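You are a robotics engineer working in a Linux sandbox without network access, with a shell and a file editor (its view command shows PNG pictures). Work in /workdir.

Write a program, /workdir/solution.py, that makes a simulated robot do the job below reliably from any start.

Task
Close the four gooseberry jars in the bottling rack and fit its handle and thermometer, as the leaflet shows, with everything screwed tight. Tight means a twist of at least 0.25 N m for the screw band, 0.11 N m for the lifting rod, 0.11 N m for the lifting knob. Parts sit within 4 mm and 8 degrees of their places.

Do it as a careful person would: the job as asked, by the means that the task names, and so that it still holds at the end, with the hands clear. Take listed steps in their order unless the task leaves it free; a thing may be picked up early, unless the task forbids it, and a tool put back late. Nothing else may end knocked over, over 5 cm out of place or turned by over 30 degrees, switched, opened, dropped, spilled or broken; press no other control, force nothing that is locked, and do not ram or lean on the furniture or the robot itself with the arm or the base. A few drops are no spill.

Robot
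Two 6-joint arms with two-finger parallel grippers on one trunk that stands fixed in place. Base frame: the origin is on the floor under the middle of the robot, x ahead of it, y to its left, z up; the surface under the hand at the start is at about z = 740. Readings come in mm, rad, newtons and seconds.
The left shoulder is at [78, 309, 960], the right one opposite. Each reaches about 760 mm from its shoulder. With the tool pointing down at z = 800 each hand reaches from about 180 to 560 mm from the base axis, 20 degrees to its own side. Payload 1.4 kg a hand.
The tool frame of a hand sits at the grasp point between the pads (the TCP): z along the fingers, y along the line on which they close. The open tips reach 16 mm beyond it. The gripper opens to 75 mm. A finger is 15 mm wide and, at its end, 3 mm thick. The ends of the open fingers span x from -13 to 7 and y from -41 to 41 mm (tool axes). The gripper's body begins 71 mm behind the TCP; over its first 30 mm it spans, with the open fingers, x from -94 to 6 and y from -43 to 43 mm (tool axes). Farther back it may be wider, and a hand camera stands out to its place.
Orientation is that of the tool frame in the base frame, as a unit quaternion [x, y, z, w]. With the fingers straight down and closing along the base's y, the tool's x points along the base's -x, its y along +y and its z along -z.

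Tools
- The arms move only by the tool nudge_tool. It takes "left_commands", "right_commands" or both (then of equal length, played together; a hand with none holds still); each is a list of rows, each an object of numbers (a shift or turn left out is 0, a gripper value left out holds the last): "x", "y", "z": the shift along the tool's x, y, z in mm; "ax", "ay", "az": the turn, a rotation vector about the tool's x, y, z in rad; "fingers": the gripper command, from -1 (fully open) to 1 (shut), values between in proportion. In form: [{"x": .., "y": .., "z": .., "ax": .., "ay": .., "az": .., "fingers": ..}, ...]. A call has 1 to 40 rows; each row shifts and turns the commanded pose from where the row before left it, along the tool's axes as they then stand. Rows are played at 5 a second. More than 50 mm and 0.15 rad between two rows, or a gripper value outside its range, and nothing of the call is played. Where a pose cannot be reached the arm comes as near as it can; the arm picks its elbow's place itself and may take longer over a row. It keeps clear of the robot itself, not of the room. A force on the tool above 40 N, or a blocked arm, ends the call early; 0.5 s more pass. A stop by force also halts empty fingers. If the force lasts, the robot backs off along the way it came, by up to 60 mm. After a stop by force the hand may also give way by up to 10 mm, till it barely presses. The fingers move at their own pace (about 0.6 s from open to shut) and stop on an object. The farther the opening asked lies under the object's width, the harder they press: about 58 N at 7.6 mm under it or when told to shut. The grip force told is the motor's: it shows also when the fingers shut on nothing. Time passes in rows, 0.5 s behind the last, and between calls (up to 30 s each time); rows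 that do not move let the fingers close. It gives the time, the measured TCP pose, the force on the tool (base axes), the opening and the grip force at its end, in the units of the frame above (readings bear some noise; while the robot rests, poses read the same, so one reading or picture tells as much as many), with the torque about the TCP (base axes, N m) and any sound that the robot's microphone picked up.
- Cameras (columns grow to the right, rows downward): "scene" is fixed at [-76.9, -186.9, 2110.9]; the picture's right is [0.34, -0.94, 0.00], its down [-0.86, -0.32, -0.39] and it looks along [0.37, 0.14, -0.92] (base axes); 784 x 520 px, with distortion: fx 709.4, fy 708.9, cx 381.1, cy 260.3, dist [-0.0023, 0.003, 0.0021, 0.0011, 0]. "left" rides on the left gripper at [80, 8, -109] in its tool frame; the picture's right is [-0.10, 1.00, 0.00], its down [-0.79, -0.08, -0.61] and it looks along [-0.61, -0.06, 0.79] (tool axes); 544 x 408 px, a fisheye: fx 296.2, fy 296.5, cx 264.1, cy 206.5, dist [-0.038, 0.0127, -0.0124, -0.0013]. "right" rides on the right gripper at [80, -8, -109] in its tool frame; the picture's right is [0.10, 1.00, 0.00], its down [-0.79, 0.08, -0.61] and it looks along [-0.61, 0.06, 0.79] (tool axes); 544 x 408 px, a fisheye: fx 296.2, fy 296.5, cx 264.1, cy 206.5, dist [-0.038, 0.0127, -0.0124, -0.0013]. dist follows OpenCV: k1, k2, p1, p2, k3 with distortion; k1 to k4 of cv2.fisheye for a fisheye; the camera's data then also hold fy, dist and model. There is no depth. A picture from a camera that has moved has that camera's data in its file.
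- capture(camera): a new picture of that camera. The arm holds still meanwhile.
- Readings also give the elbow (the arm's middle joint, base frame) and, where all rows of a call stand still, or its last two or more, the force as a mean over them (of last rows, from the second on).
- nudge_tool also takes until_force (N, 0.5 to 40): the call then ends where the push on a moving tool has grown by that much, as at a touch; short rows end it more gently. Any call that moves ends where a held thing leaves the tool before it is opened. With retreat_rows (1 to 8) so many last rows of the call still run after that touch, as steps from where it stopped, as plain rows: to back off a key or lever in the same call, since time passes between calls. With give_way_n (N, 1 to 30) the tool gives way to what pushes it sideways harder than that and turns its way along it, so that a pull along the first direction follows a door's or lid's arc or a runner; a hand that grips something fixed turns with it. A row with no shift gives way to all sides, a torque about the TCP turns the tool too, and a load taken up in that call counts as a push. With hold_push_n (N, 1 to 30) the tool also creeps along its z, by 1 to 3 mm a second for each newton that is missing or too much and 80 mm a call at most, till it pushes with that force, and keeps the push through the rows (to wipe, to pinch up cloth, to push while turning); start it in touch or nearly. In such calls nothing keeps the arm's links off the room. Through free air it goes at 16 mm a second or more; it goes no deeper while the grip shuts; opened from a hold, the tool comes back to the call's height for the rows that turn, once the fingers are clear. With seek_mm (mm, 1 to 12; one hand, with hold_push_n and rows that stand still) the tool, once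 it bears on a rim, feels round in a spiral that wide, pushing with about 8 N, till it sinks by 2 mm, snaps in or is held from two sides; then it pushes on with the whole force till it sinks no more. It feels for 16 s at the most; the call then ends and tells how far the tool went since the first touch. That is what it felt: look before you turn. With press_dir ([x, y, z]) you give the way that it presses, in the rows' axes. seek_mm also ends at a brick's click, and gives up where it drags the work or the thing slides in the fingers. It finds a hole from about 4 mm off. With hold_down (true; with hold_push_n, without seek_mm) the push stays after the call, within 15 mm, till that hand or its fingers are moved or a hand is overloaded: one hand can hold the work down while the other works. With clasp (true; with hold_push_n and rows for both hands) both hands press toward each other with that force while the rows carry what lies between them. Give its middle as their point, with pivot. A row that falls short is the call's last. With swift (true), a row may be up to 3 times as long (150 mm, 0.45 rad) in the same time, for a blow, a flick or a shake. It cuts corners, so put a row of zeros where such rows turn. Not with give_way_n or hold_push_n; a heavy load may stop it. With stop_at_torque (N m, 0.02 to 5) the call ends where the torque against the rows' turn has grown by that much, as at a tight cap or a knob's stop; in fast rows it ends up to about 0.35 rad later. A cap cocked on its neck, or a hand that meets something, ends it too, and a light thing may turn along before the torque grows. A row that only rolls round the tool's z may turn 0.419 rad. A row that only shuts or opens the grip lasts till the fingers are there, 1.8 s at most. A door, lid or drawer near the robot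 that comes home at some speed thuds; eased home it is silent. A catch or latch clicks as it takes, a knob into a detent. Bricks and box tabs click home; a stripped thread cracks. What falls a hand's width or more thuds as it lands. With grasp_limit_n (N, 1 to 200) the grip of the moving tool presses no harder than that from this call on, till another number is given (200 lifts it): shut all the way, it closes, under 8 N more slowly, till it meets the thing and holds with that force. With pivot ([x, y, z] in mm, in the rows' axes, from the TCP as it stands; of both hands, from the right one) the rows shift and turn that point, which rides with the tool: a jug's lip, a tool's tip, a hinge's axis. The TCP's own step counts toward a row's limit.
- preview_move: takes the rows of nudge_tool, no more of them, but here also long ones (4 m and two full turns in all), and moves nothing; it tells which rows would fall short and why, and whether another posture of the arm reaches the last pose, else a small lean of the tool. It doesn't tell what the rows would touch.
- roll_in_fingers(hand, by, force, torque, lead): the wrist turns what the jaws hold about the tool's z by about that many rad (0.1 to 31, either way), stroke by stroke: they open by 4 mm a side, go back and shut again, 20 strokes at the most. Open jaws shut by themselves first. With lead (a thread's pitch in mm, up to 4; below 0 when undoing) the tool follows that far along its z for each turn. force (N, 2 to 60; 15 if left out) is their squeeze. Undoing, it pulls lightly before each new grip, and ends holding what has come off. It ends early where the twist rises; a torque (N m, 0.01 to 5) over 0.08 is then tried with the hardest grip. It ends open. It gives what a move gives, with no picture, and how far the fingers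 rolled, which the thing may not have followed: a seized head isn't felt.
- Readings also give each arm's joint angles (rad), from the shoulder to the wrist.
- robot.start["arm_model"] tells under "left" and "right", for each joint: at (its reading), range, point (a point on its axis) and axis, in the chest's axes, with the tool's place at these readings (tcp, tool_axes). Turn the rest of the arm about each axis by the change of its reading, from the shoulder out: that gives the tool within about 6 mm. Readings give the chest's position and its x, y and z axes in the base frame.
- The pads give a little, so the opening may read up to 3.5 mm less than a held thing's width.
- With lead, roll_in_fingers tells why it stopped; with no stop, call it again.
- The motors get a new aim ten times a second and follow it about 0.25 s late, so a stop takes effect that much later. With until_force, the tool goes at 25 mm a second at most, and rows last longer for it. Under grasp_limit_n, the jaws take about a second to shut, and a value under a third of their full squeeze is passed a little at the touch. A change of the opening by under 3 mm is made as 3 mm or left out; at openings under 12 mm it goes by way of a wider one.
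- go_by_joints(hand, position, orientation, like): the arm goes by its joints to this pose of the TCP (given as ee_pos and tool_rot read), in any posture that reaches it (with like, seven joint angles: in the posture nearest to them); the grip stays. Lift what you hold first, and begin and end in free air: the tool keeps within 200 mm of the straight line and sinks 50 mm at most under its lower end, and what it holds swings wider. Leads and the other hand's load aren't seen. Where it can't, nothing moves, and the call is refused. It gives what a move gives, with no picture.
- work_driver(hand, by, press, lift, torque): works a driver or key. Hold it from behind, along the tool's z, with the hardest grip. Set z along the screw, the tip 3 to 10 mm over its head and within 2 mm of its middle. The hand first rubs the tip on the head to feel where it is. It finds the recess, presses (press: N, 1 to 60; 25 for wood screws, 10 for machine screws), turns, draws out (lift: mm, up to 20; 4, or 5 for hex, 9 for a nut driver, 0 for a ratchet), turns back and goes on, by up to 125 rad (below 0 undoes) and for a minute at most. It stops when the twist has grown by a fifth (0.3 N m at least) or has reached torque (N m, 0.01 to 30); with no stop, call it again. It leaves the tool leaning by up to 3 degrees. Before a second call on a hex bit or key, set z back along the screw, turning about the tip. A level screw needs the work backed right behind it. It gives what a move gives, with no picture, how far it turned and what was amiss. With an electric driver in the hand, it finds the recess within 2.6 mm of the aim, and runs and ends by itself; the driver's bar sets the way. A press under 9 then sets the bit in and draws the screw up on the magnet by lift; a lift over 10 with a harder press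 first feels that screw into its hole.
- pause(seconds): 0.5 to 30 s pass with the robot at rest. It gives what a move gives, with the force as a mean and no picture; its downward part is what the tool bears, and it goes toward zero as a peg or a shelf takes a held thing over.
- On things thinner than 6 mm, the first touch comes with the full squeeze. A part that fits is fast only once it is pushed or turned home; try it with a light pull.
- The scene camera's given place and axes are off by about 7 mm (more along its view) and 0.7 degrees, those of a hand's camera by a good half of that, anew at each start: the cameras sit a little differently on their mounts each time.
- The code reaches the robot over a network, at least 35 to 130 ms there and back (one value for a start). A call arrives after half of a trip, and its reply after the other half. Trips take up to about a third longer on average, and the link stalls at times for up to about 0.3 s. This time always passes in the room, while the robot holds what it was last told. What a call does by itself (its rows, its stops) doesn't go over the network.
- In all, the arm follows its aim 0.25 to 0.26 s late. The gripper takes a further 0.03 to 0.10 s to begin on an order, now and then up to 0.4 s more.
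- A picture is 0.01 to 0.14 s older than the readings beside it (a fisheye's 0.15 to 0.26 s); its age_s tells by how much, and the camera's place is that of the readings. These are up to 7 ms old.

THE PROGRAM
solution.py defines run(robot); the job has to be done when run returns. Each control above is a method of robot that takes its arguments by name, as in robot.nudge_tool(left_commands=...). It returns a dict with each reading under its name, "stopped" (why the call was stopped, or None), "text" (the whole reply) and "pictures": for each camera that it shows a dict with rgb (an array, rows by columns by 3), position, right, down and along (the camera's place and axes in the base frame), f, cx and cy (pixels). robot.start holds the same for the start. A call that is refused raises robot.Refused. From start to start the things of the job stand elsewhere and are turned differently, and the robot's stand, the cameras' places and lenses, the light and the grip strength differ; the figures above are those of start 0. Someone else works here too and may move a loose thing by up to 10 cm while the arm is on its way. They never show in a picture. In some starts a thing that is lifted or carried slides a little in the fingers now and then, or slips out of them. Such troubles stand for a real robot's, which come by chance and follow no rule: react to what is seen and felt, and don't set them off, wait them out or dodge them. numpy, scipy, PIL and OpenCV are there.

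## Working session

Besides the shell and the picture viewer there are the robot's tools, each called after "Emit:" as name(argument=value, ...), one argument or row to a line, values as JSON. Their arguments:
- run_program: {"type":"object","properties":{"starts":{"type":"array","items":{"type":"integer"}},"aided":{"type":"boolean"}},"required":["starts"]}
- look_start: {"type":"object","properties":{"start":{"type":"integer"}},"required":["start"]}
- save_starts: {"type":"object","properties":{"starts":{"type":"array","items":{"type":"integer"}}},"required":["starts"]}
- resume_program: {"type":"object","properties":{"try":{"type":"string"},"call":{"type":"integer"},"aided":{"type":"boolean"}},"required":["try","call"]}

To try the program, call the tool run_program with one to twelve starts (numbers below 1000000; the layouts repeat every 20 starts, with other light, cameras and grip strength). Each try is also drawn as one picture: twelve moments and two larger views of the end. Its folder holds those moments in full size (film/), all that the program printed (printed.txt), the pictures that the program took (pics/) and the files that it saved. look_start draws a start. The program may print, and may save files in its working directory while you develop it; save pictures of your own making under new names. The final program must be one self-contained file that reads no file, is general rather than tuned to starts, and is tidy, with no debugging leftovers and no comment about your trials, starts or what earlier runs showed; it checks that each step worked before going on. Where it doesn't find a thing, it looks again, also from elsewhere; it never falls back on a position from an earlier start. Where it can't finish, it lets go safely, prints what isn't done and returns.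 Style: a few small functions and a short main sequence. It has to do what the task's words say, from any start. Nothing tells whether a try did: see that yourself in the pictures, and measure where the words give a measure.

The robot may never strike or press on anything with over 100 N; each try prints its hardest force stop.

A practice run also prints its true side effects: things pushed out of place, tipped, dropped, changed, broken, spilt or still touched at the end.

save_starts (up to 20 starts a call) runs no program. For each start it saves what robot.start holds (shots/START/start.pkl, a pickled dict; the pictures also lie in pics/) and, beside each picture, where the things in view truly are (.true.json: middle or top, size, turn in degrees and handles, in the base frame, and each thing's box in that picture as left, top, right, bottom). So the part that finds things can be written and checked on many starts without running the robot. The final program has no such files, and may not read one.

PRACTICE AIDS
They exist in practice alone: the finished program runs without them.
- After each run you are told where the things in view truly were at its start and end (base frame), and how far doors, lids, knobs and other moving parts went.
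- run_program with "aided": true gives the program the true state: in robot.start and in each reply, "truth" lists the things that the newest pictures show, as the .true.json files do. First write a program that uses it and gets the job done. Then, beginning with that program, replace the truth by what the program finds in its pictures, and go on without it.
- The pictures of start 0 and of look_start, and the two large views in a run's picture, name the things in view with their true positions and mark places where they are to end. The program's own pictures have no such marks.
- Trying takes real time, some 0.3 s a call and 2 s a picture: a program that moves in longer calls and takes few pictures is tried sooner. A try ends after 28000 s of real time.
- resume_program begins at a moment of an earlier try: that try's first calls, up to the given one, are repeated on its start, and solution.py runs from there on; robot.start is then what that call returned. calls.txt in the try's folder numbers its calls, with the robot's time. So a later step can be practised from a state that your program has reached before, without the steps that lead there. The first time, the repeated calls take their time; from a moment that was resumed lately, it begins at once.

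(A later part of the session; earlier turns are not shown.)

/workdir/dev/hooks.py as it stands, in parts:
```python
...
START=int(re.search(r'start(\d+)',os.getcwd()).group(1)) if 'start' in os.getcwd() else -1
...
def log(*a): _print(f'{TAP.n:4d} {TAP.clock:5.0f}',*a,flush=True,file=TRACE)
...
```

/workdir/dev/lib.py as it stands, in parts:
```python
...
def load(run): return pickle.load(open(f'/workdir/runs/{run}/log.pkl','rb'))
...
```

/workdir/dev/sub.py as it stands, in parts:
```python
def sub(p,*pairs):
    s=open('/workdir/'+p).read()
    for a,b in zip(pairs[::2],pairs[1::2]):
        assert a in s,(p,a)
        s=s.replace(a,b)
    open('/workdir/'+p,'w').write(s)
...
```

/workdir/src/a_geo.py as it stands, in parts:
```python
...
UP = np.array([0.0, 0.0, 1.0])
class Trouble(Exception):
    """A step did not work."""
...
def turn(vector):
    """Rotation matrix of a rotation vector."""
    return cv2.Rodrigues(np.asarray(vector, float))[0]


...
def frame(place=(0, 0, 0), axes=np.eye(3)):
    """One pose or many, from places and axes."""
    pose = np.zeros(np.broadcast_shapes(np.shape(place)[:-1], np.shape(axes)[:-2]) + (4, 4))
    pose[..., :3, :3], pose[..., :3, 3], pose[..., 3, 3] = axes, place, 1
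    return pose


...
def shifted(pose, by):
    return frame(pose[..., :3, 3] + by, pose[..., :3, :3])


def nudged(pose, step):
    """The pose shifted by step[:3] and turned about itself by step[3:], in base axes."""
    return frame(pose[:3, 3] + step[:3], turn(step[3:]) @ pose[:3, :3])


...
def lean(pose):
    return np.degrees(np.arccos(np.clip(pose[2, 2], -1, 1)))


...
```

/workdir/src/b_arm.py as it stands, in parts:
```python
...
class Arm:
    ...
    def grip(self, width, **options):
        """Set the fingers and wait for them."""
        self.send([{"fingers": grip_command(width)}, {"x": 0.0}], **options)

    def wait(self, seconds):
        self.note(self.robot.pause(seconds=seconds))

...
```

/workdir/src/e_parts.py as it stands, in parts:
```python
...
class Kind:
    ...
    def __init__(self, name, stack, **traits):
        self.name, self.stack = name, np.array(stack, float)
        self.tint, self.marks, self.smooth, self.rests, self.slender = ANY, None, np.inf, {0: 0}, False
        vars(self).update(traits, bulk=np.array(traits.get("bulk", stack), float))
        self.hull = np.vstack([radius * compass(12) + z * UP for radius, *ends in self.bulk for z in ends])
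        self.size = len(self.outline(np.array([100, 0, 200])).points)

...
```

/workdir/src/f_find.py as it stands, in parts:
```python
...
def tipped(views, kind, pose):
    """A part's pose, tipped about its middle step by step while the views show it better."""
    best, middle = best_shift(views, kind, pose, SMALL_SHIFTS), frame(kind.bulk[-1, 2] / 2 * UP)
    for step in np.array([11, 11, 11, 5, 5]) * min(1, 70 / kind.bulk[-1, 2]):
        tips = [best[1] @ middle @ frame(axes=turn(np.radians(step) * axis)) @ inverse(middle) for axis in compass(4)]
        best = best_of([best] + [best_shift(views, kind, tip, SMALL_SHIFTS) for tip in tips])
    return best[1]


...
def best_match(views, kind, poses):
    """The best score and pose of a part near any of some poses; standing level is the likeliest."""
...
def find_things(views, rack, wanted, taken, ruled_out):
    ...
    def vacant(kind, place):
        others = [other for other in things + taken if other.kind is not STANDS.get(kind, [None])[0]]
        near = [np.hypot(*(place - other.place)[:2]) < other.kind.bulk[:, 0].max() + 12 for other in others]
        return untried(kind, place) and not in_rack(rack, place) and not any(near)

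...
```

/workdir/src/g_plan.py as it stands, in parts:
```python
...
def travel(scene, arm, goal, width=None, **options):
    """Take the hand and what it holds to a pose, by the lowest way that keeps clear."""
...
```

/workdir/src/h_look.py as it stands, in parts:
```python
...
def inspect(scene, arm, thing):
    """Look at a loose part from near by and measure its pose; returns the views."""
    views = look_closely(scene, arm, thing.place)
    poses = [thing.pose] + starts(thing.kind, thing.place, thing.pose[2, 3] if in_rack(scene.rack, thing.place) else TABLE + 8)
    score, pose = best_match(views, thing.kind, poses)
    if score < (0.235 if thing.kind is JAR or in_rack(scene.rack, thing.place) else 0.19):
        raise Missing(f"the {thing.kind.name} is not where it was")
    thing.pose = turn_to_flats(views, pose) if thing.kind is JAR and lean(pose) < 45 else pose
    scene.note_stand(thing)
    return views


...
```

View /tmp/m.png

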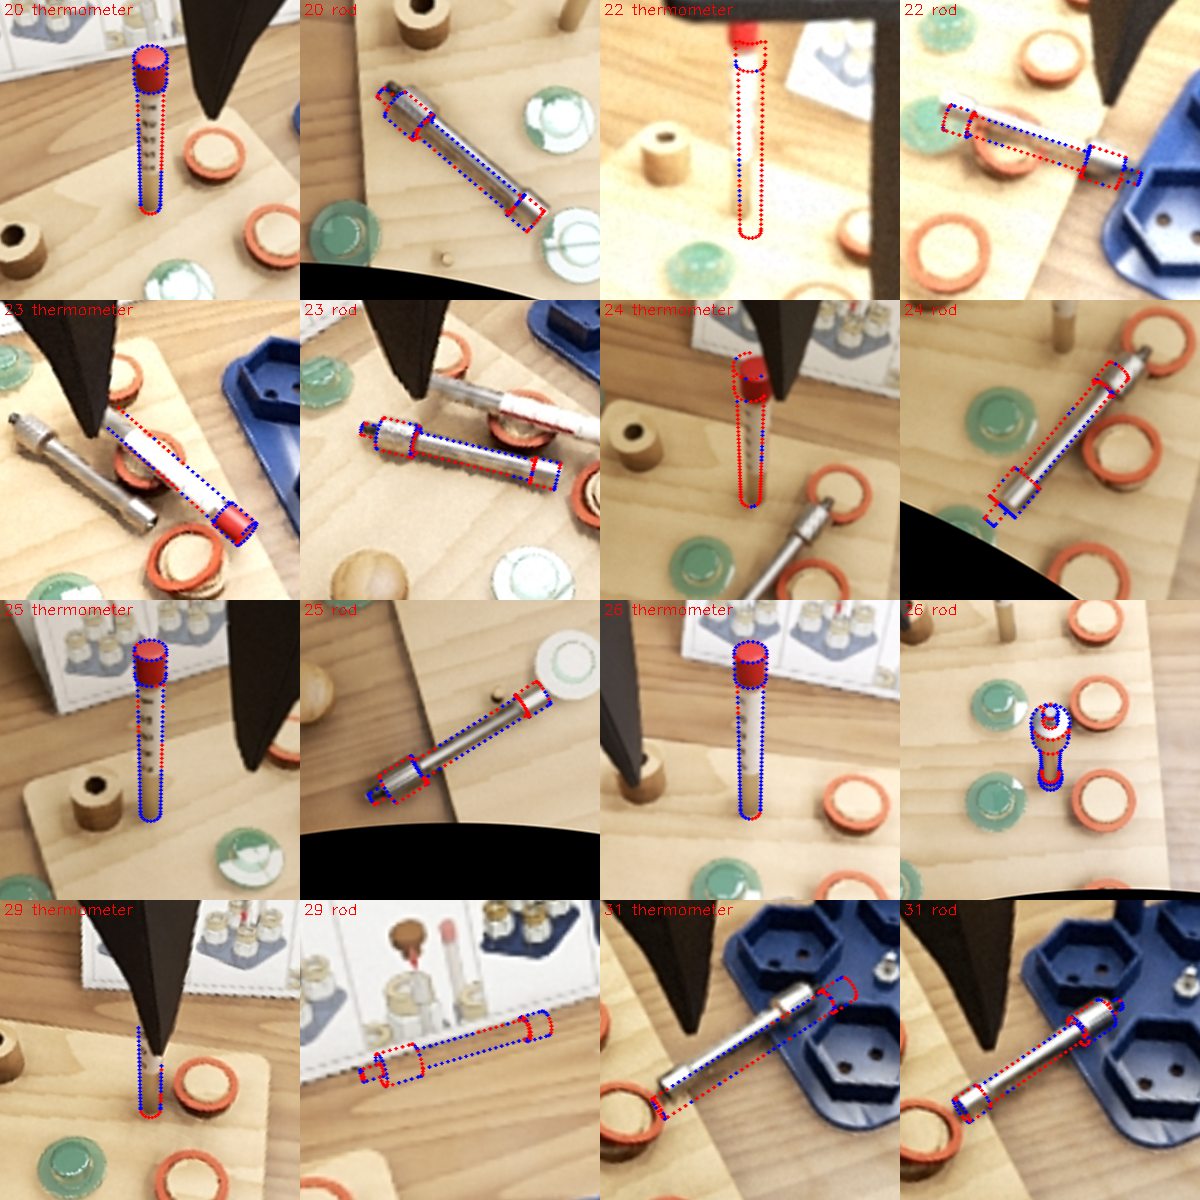

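```bash
cd /workdir; cat > /tmp/a.py <<'E'
from sub import *
sub('src/f_find.py','''        near = [np.hypot(*(place - other.place)[:2]) < other.kind.bulk[:, 0].max() + 12 for other in others]
''','''        near = [np.hypot(*(place - other.place)[:2]) < other.kind.radius + min(kind.radius - 4, 12) for other in others]
''','kind.bulk[-1, 2]','kind.length')
sub('src/g_plan.py','kind.bulk[-1, 2]','kind.length')
sub('src/e_parts.py','''        self.hull = np''','''        self.radius, self.length = self.bulk[:, 0].max(), self.bulk[-1, 2]
        self.hull = np''')
sub('src/h_look.py','''    score, pose = best_match(views, thing.kind, poses)
''','''    if thing.kind.slender and lean(thing.pose) > 35:
        poses += [thing.pose @ frame(length * UP, turn([np.pi, 0, 0])) for length in thing.kind.length + np.array([-15, 15])]
    score, pose = best_match(views, thing.kind, poses)
''')
E
dev/py /tmp/a.py
cat > /tmp/droptest.py <<'E'
# drops the thermometer and the rod once each
SKIP={None:('jar','ring','lid','band','knob')}
_put_in=put_in;DONE=set();rng=np.random.default_rng(max(START,0))
def put_in(s,arm,seat):
    K=seat.kind
    if K in DONE: return _put_in(s,arm,seat)
    DONE.add(K);share=rng.uniform(.0,.35);p=shifted(arm.pose,(seat.pose[:3,3]-arm.load.pose[:3,3])*[share,share,0]+20*UP)
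    a=rng.uniform(-1,1);p=nudged(p,np.r_[0,0,0,.2*np.sin(a),-.2*np.cos(a),0])
    travel(s,arm,p,rest=1);arm.grip(40);arm.wait(1);arm.grip(0);log('>>> DROPPED',K.name,arm.pose[:3,3]);raise Trouble('dropped')
def tighten(s,thing,seat): log('>>> TIGHTEN')
E
python build.py dev /tmp/droptest.py
```

```text
2187 lines
```

Emit:
run_program(
  starts=[20,21,23,24,25,26,28,29],
)

```text
start 20: the program ran to its end; ended at 807 s after 424 calls; force stops 0; side effects: none; picture: runs/063_start20/film.png
truly, at the start (base frame, mm): bottling rack middle [437.0, -76.0, 765.0], turned -94.0 degrees; gooseberry jar middle [324.0, -470.0, 776.0], turned 68.0 degrees; rubber ring middle [285.0, 85.0, 764.0], turned -90.0 degrees; glass lid middle [255.0, 27.0, 752.0], turned 80.0 degrees; gooseberry jar middle [611.0, -277.0, 776.0], turned 149.0 degrees; rubber ring middle [360.0, 85.0, 764.0], turned -90.0 degrees; glass lid middle [360.0, 160.0, 761.0], turned -90.0 degrees; gooseberry jar middle [527.0, -476.0, 776.0], turned 65.0 degrees; rubber ring middle [435.0, 85.0, 764.0], turned -90.0 degrees; glass lid middle [435.0, 160.0, 761.0], turned -90.0 degrees; gooseberry jar middle [249.0, -190.0, 776.0], turned -98.0 degrees; rubber ring middle [510.0, 85.0, 764.0], turned -90.0 degrees; glass lid middle [380.0, 293.0, 752.0], turned -110.0 degrees; bottling thermometer middle [510.0, 235.0, 821.0], turned -90.0 degrees; screw band middle [257.0, -346.0, 760.0], turned -45.0 degrees; screw band middle [360.0, -383.0, 760.0], turned -90.0 degrees
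truly, at the end (base frame, mm): bottling rack middle [437.0, -76.0, 765.0], turned -94.0 degrees; gooseberry jar middle [324.0, -470.0, 776.0], turned 68.0 degrees; rubber ring middle [285.0, 85.0, 764.0], turned -90.0 degrees; glass lid middle [254.0, 27.0, 752.0], turned 79.0 degrees; gooseberry jar middle [611.0, -277.0, 776.0], turned 149.0 degrees; rubber ring middle [360.0, 85.0, 764.0], turned -90.0 degrees; glass lid middle [360.0, 160.0, 761.0], turned -91.0 degrees; gooseberry jar middle [527.0, -476.0, 776.0], turned 65.0 degrees; rubber ring middle [435.0, 85.0, 764.0], turned -90.0 degrees; glass lid middle [435.0, 160.0, 761.0], turned -90.0 degrees; gooseberry jar middle [249.0, -190.0, 776.0], turned -98.0 degrees; rubber ring middle [510.0, 85.0, 764.0], turned -90.0 degrees; glass lid middle [381.0, 293.0, 752.0], turned -110.0 degrees; bottling thermometer middle [513.0, -81.0, 819.0], turned 2.0 degrees; screw band middle [257.0, -346.0, 760.0], turned -45.0 degrees; screw band middle [360.0, -383.0, 760.0], turned -90.0 degrees

start 21: the program ran to its end; ended at 1511 s after 778 calls; force stops 0; side effects: none; picture: runs/063_start21/film.png
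truly, at the start (base frame, mm): bottling rack middle [434.0, -58.0, 765.0], turned -98.0 degrees; gooseberry jar middle [262.0, -171.0, 782.0], turned -166.0 degrees; rubber ring middle [285.0, 135.0, 764.0], turned -90.0 degrees; glass lid middle [318.0, 343.0, 752.0], turned 130.0 degrees; gooseberry jar middle [353.0, -240.0, 786.0], turned -104.0 degrees; rubber ring middle [360.0, 135.0, 764.0], turned -90.0 degrees; glass lid middle [360.0, 210.0, 761.0], turned -90.0 degrees; gooseberry jar middle [433.0, -239.0, 786.0], turned -70.0 degrees; rubber ring middle [435.0, 135.0, 764.0], turned -90.0 degrees; glass lid middle [435.0, 210.0, 761.0], turned -90.0 degrees; gooseberry jar middle [599.0, -204.0, 776.0], turned -85.0 degrees; rubber ring middle [510.0, 135.0, 764.0], turned -90.0 degrees; glass lid middle [568.0, 129.0, 752.0], turned 2.0 degrees; bottling thermometer middle [510.0, 285.0, 821.0], turned -90.0 degrees; screw band middle [244.0, -272.0, 760.0], turned -175.0 degrees; screw band middle [353.0, -336.0, 760.0], turned -90.0 degrees
truly, at the end (base frame, mm): bottling rack middle [444.0, -124.0, 765.0], turned -95.0 degrees; gooseberry jar middle [265.0, -173.0, 782.0], turned -166.0 degrees; rubber ring middle [284.0, 22.0, 764.0], turned -94.0 degrees; glass lid middle [336.0, 339.0, 751.0], turned -155.0 degrees; gooseberry jar middle [352.0, -252.0, 786.0], turned -109.0 degrees; rubber ring middle [359.0, 16.0, 764.0], turned -94.0 degrees; glass lid middle [334.0, 193.0, 761.0], turned -139.0 degrees; gooseberry jar middle [432.0, -258.0, 786.0], turned -75.0 degrees; rubber ring middle [436.0, 19.0, 763.0], turned -85.0 degrees; glass lid middle [451.0, 72.0, 761.0], turned -94.0 degrees; gooseberry jar middle [599.0, -204.0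, 776.0], turned -85.0 degrees; rubber ring middle [508.0, 5.0, 764.0], turned -94.0 degrees; glass lid middle [576.0, 59.0, 752.0], turned 158.0 degrees; bottling thermometer middle [484.0, -129.0, 771.0], turned -158.0 degrees; screw band middle [241.0, -274.0, 760.0], turned -180.0 degrees; screw band middle [344.0, -347.0, 760.0], turned -95.0 degrees

start 23: the program ran to its end; ended at 590 s after 324 calls; force stops 0; side effects: none; picture: runs/063_start23/film.png
truly, at the start (base frame, mm): bottling rack middle [470.0, -125.0, 765.0], turned -92.0 degrees; gooseberry jar middle [302.0, -300.0, 786.0], turned 66.0 degrees; rubber ring middle [335.0, 35.0, 764.0], turned -90.0 degrees; glass lid middle [598.0, 103.0, 761.0], turned 141.0 degrees; gooseberry jar middle [310.0, -195.0, 776.0], turned -134.0 degrees; rubber ring middle [410.0, 35.0, 764.0], turned -90.0 degrees; glass lid middle [410.0, 110.0, 761.0], turned -90.0 degrees; gooseberry jar middle [299.0, -416.0, 786.0], turned -8.0 degrees; rubber ring middle [485.0, 35.0, 764.0], turned -90.0 degrees; glass lid middle [485.0, 110.0, 761.0], turned -90.0 degrees; gooseberry jar middle [316.0, -523.0, 776.0], turned -48.0 degrees; rubber ring middle [560.0, 35.0, 764.0], turned -90.0 degrees; glass lid middle [548.0, 244.0, 754.0], turned -95.0 degrees; bottling thermometer middle [560.0, 185.0, 821.0], turned -90.0 degrees; screw band middle [389.0, -355.0, 760.0], turned -147.0 degrees; screw band middle [410.0, -433.0, 760.0], turned -90.0 degrees
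truly, at the end (base frame, mm): bottling rack middle [470.0, -125.0, 765.0], turned -92.0 degrees; gooseberry jar middle [302.0, -300.0, 786.0], turned 66.0 degrees; rubber ring middle [336.0, 35.0, 764.0], turned -90.0 degrees; glass lid middle [598.0, 103.0, 761.0], turned 141.0 degrees; gooseberry jar middle [310.0, -195.0, 776.0], turned -134.0 degrees; rubber ring middle [410.0, 35.0, 764.0], turned -90.0 degrees; glass lid middle [408.0, 108.0, 761.0], turned -85.0 degrees; gooseberry jar middle [299.0, -416.0, 786.0], turned -8.0 degrees; rubber ring middle [483.0, 43.0, 764.0], turned -102.0 degrees; glass lid middle [485.0, 117.0, 761.0], turned -90.0 degrees; gooseberry jar middle [316.0, -523.0, 776.0], turned -48.0 degrees; rubber ring middle [560.0, 34.0, 764.0], turned -90.0 degrees; glass lid middle [547.0, 245.0, 754.0], turned -95.0 degrees; bottling thermometer middle [545.0, -129.0, 819.0], turned 158.0 degrees; screw band middle [389.0, -355.0, 760.0], turned -147.0 degrees; screw band middle [410.0, -433.0, 760.0], turned -90.0 degrees

start 24: the program ran to its end; ended at 1689 s after 931 calls; force stops 0; side effects: none; picture: runs/063_start24/film.png
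truly, at the start (base frame, mm): bottling rack middle [410.0, 50.0, 765.0], turned -90.0 degrees; gooseberry jar middle [439.0, -321.0, 776.0], turned -50.0 degrees; rubber ring middle [285.0, 235.0, 764.0], turned -90.0 degrees; glass lid middle [255.0, 94.0, 751.0], turned 39.0 degrees; gooseberry jar middle [616.0, -123.0, 776.0], turned -180.0 degrees; rubber ring middle [360.0, 235.0, 764.0], turned -90.0 degrees; glass lid middle [360.0, 310.0, 761.0], turned -90.0 degrees; gooseberry jar middle [316.0, -339.0, 776.0], turned -113.0 degrees; rubber ring middle [435.0, 235.0, 764.0], turned -90.0 degrees; glass lid middle [435.0, 310.0, 761.0], turned -90.0 degrees; gooseberry jar middle [552.0, 40.0, 776.0], turned -106.0 degrees; rubber ring middle [510.0, 235.0, 764.0], turned -90.0 degrees; glass lid middle [546.0, 456.0, 751.0], turned 119.0 degrees; bottling thermometer middle [510.0, 385.0, 821.0], turned -90.0 degrees; screw band middle [263.0, -27.0, 750.0], turned -57.0 degrees; screw band middle [355.0, -251.0, 760.0], turned -83.0 degrees
truly, at the end (base frame, mm): bottling rack middle [410.0, 51.0, 765.0], turned -90.0 degrees; gooseberry jar middle [439.0, -321.0, 776.0], turned -50.0 degrees; rubber ring middle [285.0, 235.0, 764.0], turned -90.0 degrees; glass lid middle [255.0, 94.0, 751.0], turned 39.0 degrees; gooseberry jar middle [616.0, -123.0, 776.0], turned -180.0 degrees; rubber ring middle [360.0, 235.0, 764.0], turned -90.0 degrees; glass lid middle [349.0, 300.0, 761.0], turned -86.0 degrees; gooseberry jar middle [316.0, -339.0, 776.0], turned -113.0 degrees; rubber ring middle [435.0, 235.0, 764.0], turned -90.0 degrees; gooseberry jar middle [552.0, 40.0, 776.0], turned -106.0 degrees; rubber ring middle [510.0, 235.0, 764.0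], turned -90.0 degrees; glass lid middle [558.0, 472.0, 751.0], turned 112.0 degrees; bottling thermometer middle [518.0, 65.0, 748.0], turned -6.0 degrees; screw band middle [263.0, -27.0, 750.0], turned -57.0 degrees; screw band middle [355.0, -251.0, 760.0], turned -83.0 degrees; screw band middle [434.0, -241.0, 760.0], turned -83.0 degrees

start 25: the program ran to its end; ended at 1017 s after 595 calls; force stops 0; side effects: none; picture: runs/063_start25/film.png
truly, at the start (base frame, mm): bottling rack middle [461.0, -135.0, 765.0], turned -88.0 degrees; gooseberry jar middle [330.0, -337.0, 786.0], turned -82.0 degrees; rubber ring middle [335.0, 35.0, 764.0], turned -90.0 degrees; glass lid middle [512.0, 253.0, 751.0], turned 22.0 degrees; gooseberry jar middle [305.0, -124.0, 776.0], turned -68.0 degrees; rubber ring middle [410.0, 35.0, 764.0], turned -90.0 degrees; glass lid middle [410.0, 110.0, 761.0], turned -90.0 degrees; gooseberry jar middle [514.0, -294.0, 786.0], turned 71.0 degrees; rubber ring middle [485.0, 35.0, 764.0], turned -90.0 degrees; glass lid middle [485.0, 110.0, 761.0], turned -90.0 degrees; gooseberry jar middle [648.0, -309.0, 776.0], turned -10.0 degrees; rubber ring middle [560.0, 35.0, 764.0], turned -90.0 degrees; glass lid middle [603.0, -35.0, 751.0], turned -167.0 degrees; bottling thermometer middle [560.0, 185.0, 821.0], turned -90.0 degrees; screw band middle [329.0, -514.0, 750.0], turned 116.0 degrees; screw band middle [410.0, -433.0, 760.0], turned -90.0 degrees
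truly, at the end (base frame, mm): bottling rack middle [462.0, -136.0, 765.0], turned -88.0 degrees; gooseberry jar middle [330.0, -337.0, 786.0], turned -82.0 degrees; rubber ring middle [441.0, 76.0, 764.0], turned -46.0 degrees; glass lid middle [451.0, 384.0, 751.0], turned 47.0 degrees; gooseberry jar middle [305.0, -124.0, 776.0], turned -68.0 degrees; rubber ring middle [496.0, 128.0, 764.0], turned -47.0 degrees; glass lid middle [444.0, 190.0, 761.0], turned -47.0 degrees; gooseberry jar middle [514.0, -294.0, 786.0], turned 71.0 degrees; rubber ring middle [550.0, 180.0, 764.0], turned -46.0 degrees; glass lid middle [465.0, 236.0, 761.0], turned -28.0 degrees; gooseberry jar middle [648.0, -309.0, 776.0], turned -10.0 degrees; rubber ring middle [604.0, 231.0, 764.0], turned -46.0 degrees; glass lid middle [603.0, -35.0, 751.0], turned -167.0 degrees; bottling thermometer middle [511.0, 284.0, 758.0], turned 160.0 degrees; screw band middle [329.0, -514.0, 750.0], turned 116.0 degrees; screw band middle [410.0, -433.0, 760.0], turned -90.0 degrees

start 26: the program ran to its end; ended at 604 s after 353 calls; force stops 0; side effects: br thermometer on the floor; br rod is still touched; picture: runs/063_start26/film.png
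truly, at the start (base frame, mm): bottling rack middle [476.0, 139.0, 765.0], turned -97.0 degrees; gooseberry jar middle [304.0, 224.0, 776.0], turned -103.0 degrees; rubber ring middle [335.0, 335.0, 764.0], turned -90.0 degrees; glass lid middle [350.0, 477.0, 761.0], turned 23.0 degrees; gooseberry jar middle [380.0, -225.0, 776.0], turned -105.0 degrees; rubber ring middle [410.0, 335.0, 764.0], turned -90.0 degrees; glass lid middle [410.0, 410.0, 761.0], turned -90.0 degrees; gooseberry jar middle [514.0, -20.0, 786.0], turned -34.0 degrees; rubber ring middle [485.0, 335.0, 764.0], turned -90.0 degrees; glass lid middle [485.0, 410.0, 761.0], turned -90.0 degrees; gooseberry jar middle [580.0, -223.0, 776.0], turned -125.0 degrees; rubber ring middle [560.0, 335.0, 764.0], turned -90.0 degrees; glass lid middle [489.0, 525.0, 761.0], turned 140.0 degrees; bottling thermometer middle [560.0, 485.0, 821.0], turned -90.0 degrees; screw band middle [330.0, -133.0, 760.0], turned -90.0 degrees; screw band middle [410.0, -133.0, 760.0], turned -90.0 degrees
truly, at the end (base frame, mm): bottling rack middle [476.0, 139.0, 765.0], turned -97.0 degrees; gooseberry jar middle [304.0, 224.0, 776.0], turned -103.0 degrees; rubber ring middle [335.0, 335.0, 764.0], turned -90.0 degrees; glass lid middle [351.0, 477.0, 761.0], turned 22.0 degrees; gooseberry jar middle [380.0, -225.0, 776.0], turned -105.0 degrees; rubber ring middle [410.0, 335.0, 764.0], turned -90.0 degrees; glass lid middle [410.0, 410.0, 761.0], turned -90.0 degrees; gooseberry jar middle [514.0, -20.0, 786.0], turned -34.0 degrees; rubber ring middle [485.0, 335.0, 764.0], turned -90.0 degrees; glass lid middle [485.0, 410.0, 761.0], turned -90.0 degrees; gooseberry jar middle [580.0, -223.0,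 776.0], turned -125.0 degrees; rubber ring middle [560.0, 335.0, 764.0], turned -90.0 degrees; glass lid middle [489.0, 525.0, 761.0], turned 140.0 degrees; screw band middle [330.0, -133.0, 760.0], turned -90.0 degrees; screw band middle [410.0, -133.0, 760.0], turned -90.0 degrees; screw band middle [490.0, -133.0, 760.0], turned -90.0 degrees

start 28: the program ran to its end; ended at 1640 s after 925 calls; force stops 0; side effects: none; picture: runs/063_start28/film.png
truly, at the start (base frame, mm): bottling rack middle [432.0, -98.0, 765.0], turned -89.0 degrees; gooseberry jar middle [384.0, -282.0, 786.0], turned -96.0 degrees; rubber ring middle [285.0, 85.0, 764.0], turned -90.0 degrees; glass lid middle [453.0, 244.0, 761.0], turned 148.0 degrees; gooseberry jar middle [468.0, -476.0, 776.0], turned 79.0 degrees; rubber ring middle [360.0, 85.0, 764.0], turned -90.0 degrees; glass lid middle [360.0, 160.0, 761.0], turned -90.0 degrees; gooseberry jar middle [274.0, -167.0, 776.0], turned 7.0 degrees; rubber ring middle [435.0, 85.0, 764.0], turned -90.0 degrees; glass lid middle [435.0, 160.0, 761.0], turned -90.0 degrees; gooseberry jar middle [586.0, -275.0, 781.0], turned -118.0 degrees; rubber ring middle [510.0, 85.0, 764.0], turned -90.0 degrees; glass lid middle [441.0, 316.0, 751.0], turned 85.0 degrees; bottling thermometer middle [510.0, 235.0, 821.0], turned -90.0 degrees; screw band middle [294.0, -461.0, 750.0], turned 43.0 degrees; screw band middle [360.0, -381.0, 760.0], turned -90.0 degrees
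truly, at the end (base frame, mm): bottling rack middle [432.0, -98.0, 765.0], turned -89.0 degrees; gooseberry jar middle [384.0, -282.0, 786.0], turned -96.0 degrees; rubber ring middle [286.0, 85.0, 764.0], turned -90.0 degrees; glass lid middle [421.0, 345.0, 753.0], turned 160.0 degrees; gooseberry jar middle [468.0, -476.0, 776.0], turned 79.0 degrees; rubber ring middle [361.0, 85.0, 764.0], turned -90.0 degrees; glass lid middle [349.0, 136.0, 761.0], turned -33.0 degrees; gooseberry jar middle [274.0, -167.0, 776.0], turned 7.0 degrees; rubber ring middle [455.0, 39.0, 751.0], turned 139.0 degrees; glass lid middle [429.0, 130.0, 761.0], turned 26.0 degrees; gooseberry jar middle [586.0, -275.0, 781.0], turned -118.0 degrees; rubber ring middle [506.0, 79.0, 764.0], turned -86.0 degrees; glass lid middle [439.0, 374.0, 751.0], turned 63.0 degrees; bottling thermometer middle [444.0, 329.0, 765.0], turned 160.0 degrees; screw band middle [294.0, -461.0, 750.0], turned 43.0 degrees; screw band middle [360.0, -381.0, 760.0], turned -90.0 degrees

start 29: the program ran to its end; ended at 667 s after 367 calls; force stops 0; side effects: none; picture: runs/063_start29/film.png
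truly, at the start (base frame, mm): bottling rack middle [440.0, 59.0, 765.0], turned -103.0 degrees; gooseberry jar middle [494.0, -106.0, 786.0], turned 134.0 degrees; rubber ring middle [335.0, 235.0, 764.0], turned -90.0 degrees; glass lid middle [313.0, 443.0, 755.0], turned -100.0 degrees; gooseberry jar middle [605.0, -59.0, 776.0], turned -102.0 degrees; rubber ring middle [410.0, 235.0, 764.0], turned -90.0 degrees; glass lid middle [410.0, 310.0, 761.0], turned -90.0 degrees; gooseberry jar middle [624.0, -149.0, 782.0], turned -136.0 degrees; rubber ring middle [485.0, 235.0, 764.0], turned -90.0 degrees; glass lid middle [485.0, 310.0, 761.0], turned -90.0 degrees; gooseberry jar middle [499.0, -314.0, 780.0], turned 121.0 degrees; rubber ring middle [560.0, 235.0, 764.0], turned -90.0 degrees; glass lid middle [544.0, 481.0, 751.0], turned 104.0 degrees; bottling thermometer middle [560.0, 385.0, 821.0], turned -90.0 degrees; screw band middle [315.0, -247.0, 760.0], turned 148.0 degrees; screw band middle [410.0, -233.0, 760.0], turned -90.0 degrees
truly, at the end (base frame, mm): bottling rack middle [440.0, 59.0, 765.0], turned -103.0 degrees; gooseberry jar middle [494.0, -106.0, 786.0], turned 134.0 degrees; rubber ring middle [334.0, 234.0, 764.0], turned -91.0 degrees; glass lid middle [313.0, 443.0, 755.0], turned -101.0 degrees; gooseberry jar middle [605.0, -59.0, 776.0], turned -102.0 degrees; rubber ring middle [410.0, 235.0, 764.0], turned -90.0 degrees; glass lid middle [366.0, 242.0, 769.0], turned 97.0 degrees; gooseberry jar middle [624.0, -149.0, 782.0], turned -136.0 degrees; rubber ring middle [485.0, 235.0, 764.0], turned -90.0 degrees; glass lid middle [485.0, 310.0, 761.0], turned -90.0 degrees; gooseberry jar middle [499.0, -314.0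, 780.0], turned 121.0 degrees; rubber ring middle [560.0, 235.0, 764.0], turned -90.0 degrees; bottling thermometer middle [491.0, 380.0, 774.0], turned -94.0 degrees; screw band middle [315.0, -247.0, 760.0], turned 148.0 degrees; screw band middle [410.0, -233.0, 760.0], turned -90.0 degrees; screw band middle [490.0, -233.0, 760.0], turned -90.0 degrees
```

```bash
cd /workdir; for s in 20 23 25 26 29; do echo "## $s"; grep -E ">>>|STOCK|inspect|leg |PUT|RACK|!|FAILED" runs/063_start$s/trace.txt | tr -s ' ' | sed 's/Trying again: //; s/ moved.*score/ sc/; s/elbow.*//; s/ yaw [-0-9]*//' | grep -v "dropped" | cut -c1-110 | awk 'NR>3' | head -26; done
```

```text
## 20
 92 209 inspect FAIL thermometer [510.2 212.5 882.6] [0.0, array([495.5, 217.1, 739. ]), 0] 
 92 209 >>> the thermometer is not where it was.
 125 246 STOCK the(393,221,89)
 129 279 inspect thermometer l [526.5 213.6 755.3] lean 89.0 sc 0.51 
 129 279 leg l hold 1 cost 5.6 to [361.6 164.2 750. ]
 147 314 >>> the left hand has met something on its way down.
 157 337 PUT DOWN thermometer [384.1 300.1 895.8] lean 4
 161 346 inspect FAIL thermometer [384.1 300.1 895.8] [0.0, array([392.9, 305.9, 773. ]), 0] 
 161 346 >>> the thermometer is not where it was.
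 193 381 STOCK the(282,364,94) kno(361,393,0)
 197 410 inspect thermometer l [325.4 239. 757.7] lean 93.5 sc 0.44 
 197 410 leg l hold 1 cost 6.6 to [361.6 164.2 750. ]
 212 448 >>> the left hand has met something on its way down.
 221 467 PUT DOWN thermometer [423.7 339.2 766.8] lean 90
 225 472 inspect thermometer l [329.5 246.4 772. ] lean 92.9 sc 0.41 
 225 472 leg l hold 1 cost 7.3 to [361.6 164.2 750. ]
 240 504 >>> the left hand has met something on its way down.
 249 522 PUT DOWN thermometer [316.1 28.5 767.4] lean 91
 254 546 inspect thermometer r [179.5 24.4 773.7] lean 90.4 sc 0.39 
 254 546 leg l hold 0 cost 6.2 to [515.9 -75.9 748. ]
 281 592 inspect rod l [359.6 238.3 752.9] lean 0.0 sc 0.37 
 281 592 leg l hold 0 cost 0.8 to [440.6 -71.7 767. ]
 296 609 >>> DROPPED rod [354.2 226.7 895.8]
 301 618 inspect FAIL rod [355.8 226.2 861.2] [0.0, array([369.6, 228.9, 766.5]), 0] 
 301 618 >>> the rod is not where it was.
 334 654 STOCK rod(251,211,86)
## 23
 92 212 inspect FAIL thermometer [547.7 112.5 881.6] [0.0, array([537.8, 124.2, 756.9]), 0] 
 92 212 >>> the thermometer is not where it was.
 126 252 STOCK the(443,85,88)
 130 280 inspect thermometer l [576.2 76. 762.2] lean 90.8 sc 0.38 
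 130 280 leg l hold 1 cost 55.0 to [410.9 110.2 750. ]
 152 318 PUT DOWN thermometer [411.4 111. 880.7] lean 1
 157 333 inspect FAIL thermometer [411.4 111. 880.7] [0.0, array([401.9, 112.9, 763.2]), 0] 
 157 333 >>> the thermometer is not where it was.
 191 372 STOCK lid(485,118,0) the(355,53,90)
 195 389 inspect thermometer l [395.1 175.6 754.9] lean 81.5 sc 0.43 
 195 389 leg l hold 0 cost 4.5 to [ 545.7 -128.7 748. ]
 234 447 inspect rod r [409.7 182.9 754.3] lean 0.0 sc 0.3 
 234 447 leg r hold 0 cost 1.5 to [ 470.3 -125.4 767. ]
 248 464 >>> DROPPED rod [405.9 162.7 891.8]
 253 472 inspect FAIL rod [408.6 167.4 861.3] [0.0, array([400.8, 172.6, 763.1]), 0] 
 253 472 >>> the rod is not where it was.
 287 512 STOCK lid(408,109,0) rod(375,259,91)
 291 540 inspect rod l [400. 151.3 757.5] lean 91.4 sc 0.41 
 291 540 leg l hold 0 cost 4.5 to [ 470.3 -125.4 767. ]
 323 585 >>> TIGHTEN
 323 585 >>> All done.
## 25
 88 208 >>> DROPPED thermometer [545. 170.1 945.2]
 93 214 inspect FAIL thermometer [553.1 166.3 882.5] [0.0, array([567.6, 171.3, 763.9]), 0] 
 93 214 >>> the thermometer is not where it was.
 126 250 STOCK the(462,243,88)
 131 266 inspect thermometer l [509.8 120. 754.7] lean 88.8 sc 0.5 
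 131 266 leg l hold 1 cost 5.6 to [410.3 110.9 750. ]
 149 299 >>> the left hand has met something on its way down.
 155 306 >>> the left hand has met something on its way down.
 161 314 >>> the left hand has met something on its way down.
 167 322 >>> the left hand has met something on its way down.
 173 329 >>> the left hand has met something on its way down.
 179 337 >>> the left hand has met something on its way down.
 185 344 >>> the left hand has met something on its way down.
 191 352 >>> the left hand has met something on its way down.
 197 359 >>> the left hand has met something on its way down.
 203 367 >>> the left hand has met something on its way down.
 209 375 >>> the left hand has met something on its way down.
 215 382 >>> the left hand has met something on its way down.
 221 390 >>> the left hand has met something on its way down.
 227 397 >>> the left hand has met something on its way down.
 233 405 >>> the left hand has met something on its way down.
 239 413 >>> the left hand has met something on its way down.
 245 420 >>> the left hand has met something on its way down.
 251 428 >>> the left hand has met something on its way down.
 251 428 FAILED a thermometer could not be fitted
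 255 438 inspect rod l [410.5 186. 750.1] lean 0.0 sc 0.31 
## 26
 93 214 inspect FAIL thermometer [560. 425.9 882.3] [0.0, array([552.5, 435.2, 753.7]), 0] 
 93 214 >>> the thermometer is not where it was.
 126 251 STOCK the(460,492,88)
 131 281 inspect thermometer l [573. 420.4 754.9] lean 87.8 sc 0.5 
 131 281 leg l hold 1 cost 5.2 to [407.1 414.1 750. ]
 148 312 >>> the left hand has met something on its way down.
 153 319 >>> the left hand has met something on its way down.
 158 326 >>> the left hand has met something on its way down.
 163 332 >>> the left hand has met something on its way down.
 168 338 >>> the left hand has met something on its way down.
 173 345 >>> the left hand has met something on its way down.
 178 351 >>> the left hand has met something on its way down.
 183 357 >>> the left hand has met something on its way down.
 188 364 >>> the left hand has met something on its way down.
 193 370 >>> the left hand has met something on its way down.
 198 376 >>> the left hand has met something on its way down.
 203 383 >>> the left hand has met something on its way down.
 208 389 >>> the left hand has met something on its way down.
 213 395 >>> the left hand has met something on its way down.
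 218 402 >>> the left hand has met something on its way down.
 223 408 >>> the left hand has met something on its way down.
 228 414 >>> the left hand has met something on its way down.
 233 421 >>> the left hand has met something on its way down.
 233 421 FAILED a thermometer could not be fitted
 237 431 inspect rod l [405.9 487.6 755.7] lean 0.0 sc 0.24 
 237 431 leg l hold 1 cost 4.6 to [482.1 414.3 750. ]
## 29
 91 196 inspect FAIL thermometer [552.2 379.6 882.3] [0.0, array([538. , 373.4, 740. ]), 0] 
 91 196 >>> the thermometer is not where it was.
 123 230 STOCK the(405,384,100)
 128 260 inspect FAIL thermometer [405.4 383.9 759.4] [0.15, array([399.8, 389.1, 750. ]), 80] 
 128 260 >>> the thermometer is not where it was.
 160 298 STOCK the(670,54,88)
 164 320 inspect thermometer l [665.7 15.3 746.4] lean 92.1 sc 0.29 
 164 320 leg l hold 1 cost 67.8 to [542.3 484.7 750. ]
 177 347 >>> the fingers did not get the thermometer.
 181 358 inspect thermometer l [694.1 17.3 732.7] lean 91.1 sc 0.27 
 181 358 >>> no hand can take the thermometer.
 185 364 inspect thermometer l [696.8 152.7 726. ] lean 89.0 sc 0.28 
 185 364 >>> no hand can take the thermometer.
 189 370 inspect thermometer l [681.5 157.3 735.3] lean 88.2 sc 0.24 
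 189 370 >>> no hand can take the thermometer.
 193 375 inspect thermometer l [672.9 45. 746. ] lean 91.6 sc 0.26 
 193 375 leg l hold 1 cost 65.0 to [542.3 484.7 750. ]
 195 386 >>> the thermometer is no longer under the hand.
 199 397 inspect thermometer l [683.8 190.6 734.4] lean 87.1 sc 0.29 
 199 397 >>> no hand can take the thermometer.
 203 402 inspect thermometer l [688.7 89.1 738.2] lean 93.6 sc 0.3 
 203 402 >>> no hand can take the thermometer.
 207 408 inspect thermometer l [709.8 226.8 716.4] lean 85.3 sc 0.25 
 207 408 >>> no hand can take the thermometer.
 211 413 inspect thermometer l [687.2 102.3 740.9] lean 93.9 sc 0.27 
 211 413 >>> no hand can take the thermometer.
```

```bash
cd /workdir; f(){ grep -E ">>>|STOCK|inspect|leg |PUT|RACK|!|FAILED" | tr -s ' ' | sed 's/Trying again: //; s/ moved.*score/ sc/; s/elbow.*//; s/ yaw [-0-9]*//; s/thermometer/th/; s/\[0.0, array.*//' | grep -v -e "dropped" -e "not where it" | awk '{k=$3$4$5$6$7} k!=p{print} {p=k}' | cut -c1-100; }; for s in 21 24 28; do echo "## $s"; cat runs/063_start$s/trace.txt | f | awk 'NR>4' | head -16; done; for s in 20 21 24 25 26 28 29; do echo "## rod $s"; awk '/DROPPED rod/{f=1} f' runs/063_start$s/trace.txt | f | awk 'NR>2' | head -9; done
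```

```text
## 21
 123 230 STOCK the(389,163,87)
 127 260 inspect th l [519.8 190.7 755.4] lean 87.9 sc 0.41 
 127 260 leg l hold 1 cost 59.0 to [362.9 210.1 750. ]
 145 296 >>> the left hand has met something on its way down.
 155 319 PUT DOWN th [324.5 343.5 895.3] lean 4
 159 328 inspect FAIL th [324.5 343.5 895.3] 
 192 363 STOCK the(280,435,91)
 196 392 inspect th l [280.6 444.6 751.3] lean 84.7 sc 0.37 
 196 392 leg l hold 0 cost 2.9 to [510.3 -69.2 748. ]
 206 410 >>> the fingers did not get the th.
 210 420 inspect th l [287.2 302.7 754.9] lean 93.3 sc 0.34 
 210 420 leg l hold 1 cost 6.3 to [320.4 270.8 758.1]
 228 448 PUT DOWN th [322. 404.6 765.4] lean 91
 232 454 inspect th l [320.3 276.6 766.8] lean 91.5 sc 0.41 
 232 454 leg l hold 0 cost 3.0 to [510.3 -69.2 748. ]
 257 492 >>> the th does not seem to sit right.
## 24
 123 234 STOCK the(386,353,88)
 127 264 inspect th l [513. 333.7 758.3] lean 89.9 sc 0.39 
 127 264 leg l hold 1 cost 5.9 to [360.3 301.5 750. ]
 145 295 >>> the left hand has met something on its way down.
 166 320 PUT DOWN th [362.5 302.4 886.2] lean 2
 170 329 inspect FAIL th [362.5 302.4 886.2] 
 203 364 STOCK the(352,215,94)
 207 401 inspect th r [376. 343.3 780.4] lean 91.6 sc 0.39 
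 207 401 leg l hold 0 cost 3.9 to [483.9 40.9 748. ]
 232 443 >>> the th does not seem to sit right.
 236 451 RACK found [0. 0. 0.][0. 0. 0.] [np.float64(0.59), np.float64(0.74), np.float64(0.57), np.f
 240 457 inspect FAIL th [483.9 40.9 881. ] 
 273 494 STOCK the(615,281,90)
 277 517 inspect th l [619.2 315.4 720.2] lean 84.5 sc 0.21 
 277 517 >>> no hand can take the th.
 281 523 inspect th l [615.5 178.1 736.6] lean 93.0 sc 0.25 
## 28
 123 238 STOCK the(445,42,87)
 127 273 inspect th l [523.9 147.9 756.3] lean 88.6 sc 0.36 
 127 273 leg r hold 1 cost 48.6 to [360.6 160.1 750. ]
 134 299 >>> the right hand has met something on its way down.
 139 323 inspect th l [524.9 148.2 754.6] lean 88.1 sc 0.42 
 139 323 leg l hold 1 cost 51.6 to [360.6 160.1 750. ]
 152 356 >>> the fingers did not get the th.
 157 379 inspect th r [524.2 146.3 768.1] lean 93.4 sc 0.34 
 157 379 leg r hold 1 cost 45.5 to [360.6 160.1 750. ]
 170 405 >>> the th has slipped.
 176 429 inspect th l [454.1 29.5 750.1] lean 81.4 sc 0.26 
 176 429 leg l hold 0 cost 3.5 to [507.7 -97.4 748. ]
 189 448 >>> the fingers did not get the th.
 193 456 inspect th l [517.6 158.6 756.2] lean 92.8 sc 0.3 
 193 456 leg l hold 1 cost 68.4 to [442. 246.3 758.1]
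 199 471 >>> the left hand has met something on its way down.
## rod 20
 334 654 STOCK rod(251,211,86)
 338 688 inspect rod l [364.5 223.8 756.7] lean 88.2 sc 0.33 
 338 688 leg l hold 1 cost 8.3 to [422. 339.8 759.9]
 357 721 PUT DOWN rod [344.4 261. 769.7] lean 90
 361 726 inspect rod l [423. 343.9 767.9] lean 88.3 sc 0.35 
 361 726 leg l hold 0 cost 5.5 to [440.6 -71.7 767. ]
 423 802 >>> TIGHTEN
 423 802 >>> All done.
## rod 21
 735 1408 STOCK lid(454,71,0) ban(685,-136,9) rod(317,80,88)
 739 1446 inspect rod r [426.1 96.6 757.4] lean 86.7 sc 0.22 
 739 1446 leg l hold 0 cost 8.0 to [437.2 -58.3 767. ]
 759 1483 RACK found [ 9.1 -68.8 0. ][0. 0. 5.1] [np.float64(0.29), np.float64(0.51), np.float64(0.4
 777 1506 >>> TIGHTEN
 777 1506 >>> All done.
## rod 24
 493 868 STOCK lid(348,292,0) rod(274,361,89)
 497 900 inspect rod l [390.1 363.4 753.2] lean 92.0 sc 0.3 
 497 900 leg l hold 1 cost 5.2 to [360.3 301.5 750. ]
 502 915 ! left None [] ["left hand out of reach, approached as far as the arm can: row 1 (row 1: th
 504 916 >>> the left hand has met something on its way down.
 505 926 ! left None [] ["left hand out of reach, approached as far as the arm can: row 1 (row 1: th
 505 926 inspect FAIL rod [277.8 360.5 750.2] [0.3, array([390.1, 363.4, 753.2]), 92] 
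 505 926 >>> the left hand was stopped on its way.
 509 941 inspect rod l [391.2 362.7 752.1] lean 90.5 sc 0.25 
## rod 25
 507 878 STOCK rod(291,264,97)
 511 906 inspect rod l [395.7 222.6 766.6] lean 98.7 sc 0.29 
 511 906 leg l hold 1 cost 7.2 to [453. 153.6 759.9]
 529 935 PUT DOWN rod [374. 74.2 759.4] lean 90
 533 942 inspect rod l [453. 154.2 757.9] lean 89.0 sc 0.38 
 533 942 leg l hold 0 cost 4.7 to [ 460.6 -135.1 767. ]
 594 1011 >>> TIGHTEN
 594 1011 >>> All done.
## rod 26
## rod 28
 328 678 inspect FAIL rod [370.1 147.9 861.7] 
 360 712 STOCK lid(350,157,20) lid(426,127,0) the(338,231,90) rod(350,229,89)
 364 749 inspect rod l [402.6 128.1 763.1] lean 91.5 sc 0.24 
 364 749 leg l hold 1 cost 76.7 to [442. 317. 750.]
 381 780 >>> the left hand has met something on its way down.
 398 814 PUT DOWN rod [393.5 316.5 748.1] lean 91
 402 824 inspect rod l [396.2 318. 748.4] lean 87.6 sc 0.21 
 402 824 leg l hold 1 cost 44.5 to [442. 256.6 759.9]
 423 854 PUT DOWN rod [444.1 366.7 768.5] lean 91
## rod 29
 305 556 STOCK lid(671,324,43) the(321,348,89) rod(337,351,90)
 310 589 inspect rod l [447.9 371.9 760.1] lean 89.3 sc 0.31 
 310 589 leg l hold 1 cost 4.3 to [408.7 314.9 750. ]
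 331 621 PUT DOWN rod [410.2 313.7 863.7] lean 1
 335 629 inspect rod l [407.1 317.1 750.7] lean 0.0 sc 0.39 
 335 629 leg l hold 0 cost 0.1 to [437.5 62.8 767. ]
 366 664 >>> TIGHTEN
 366 664 >>> All done.
```

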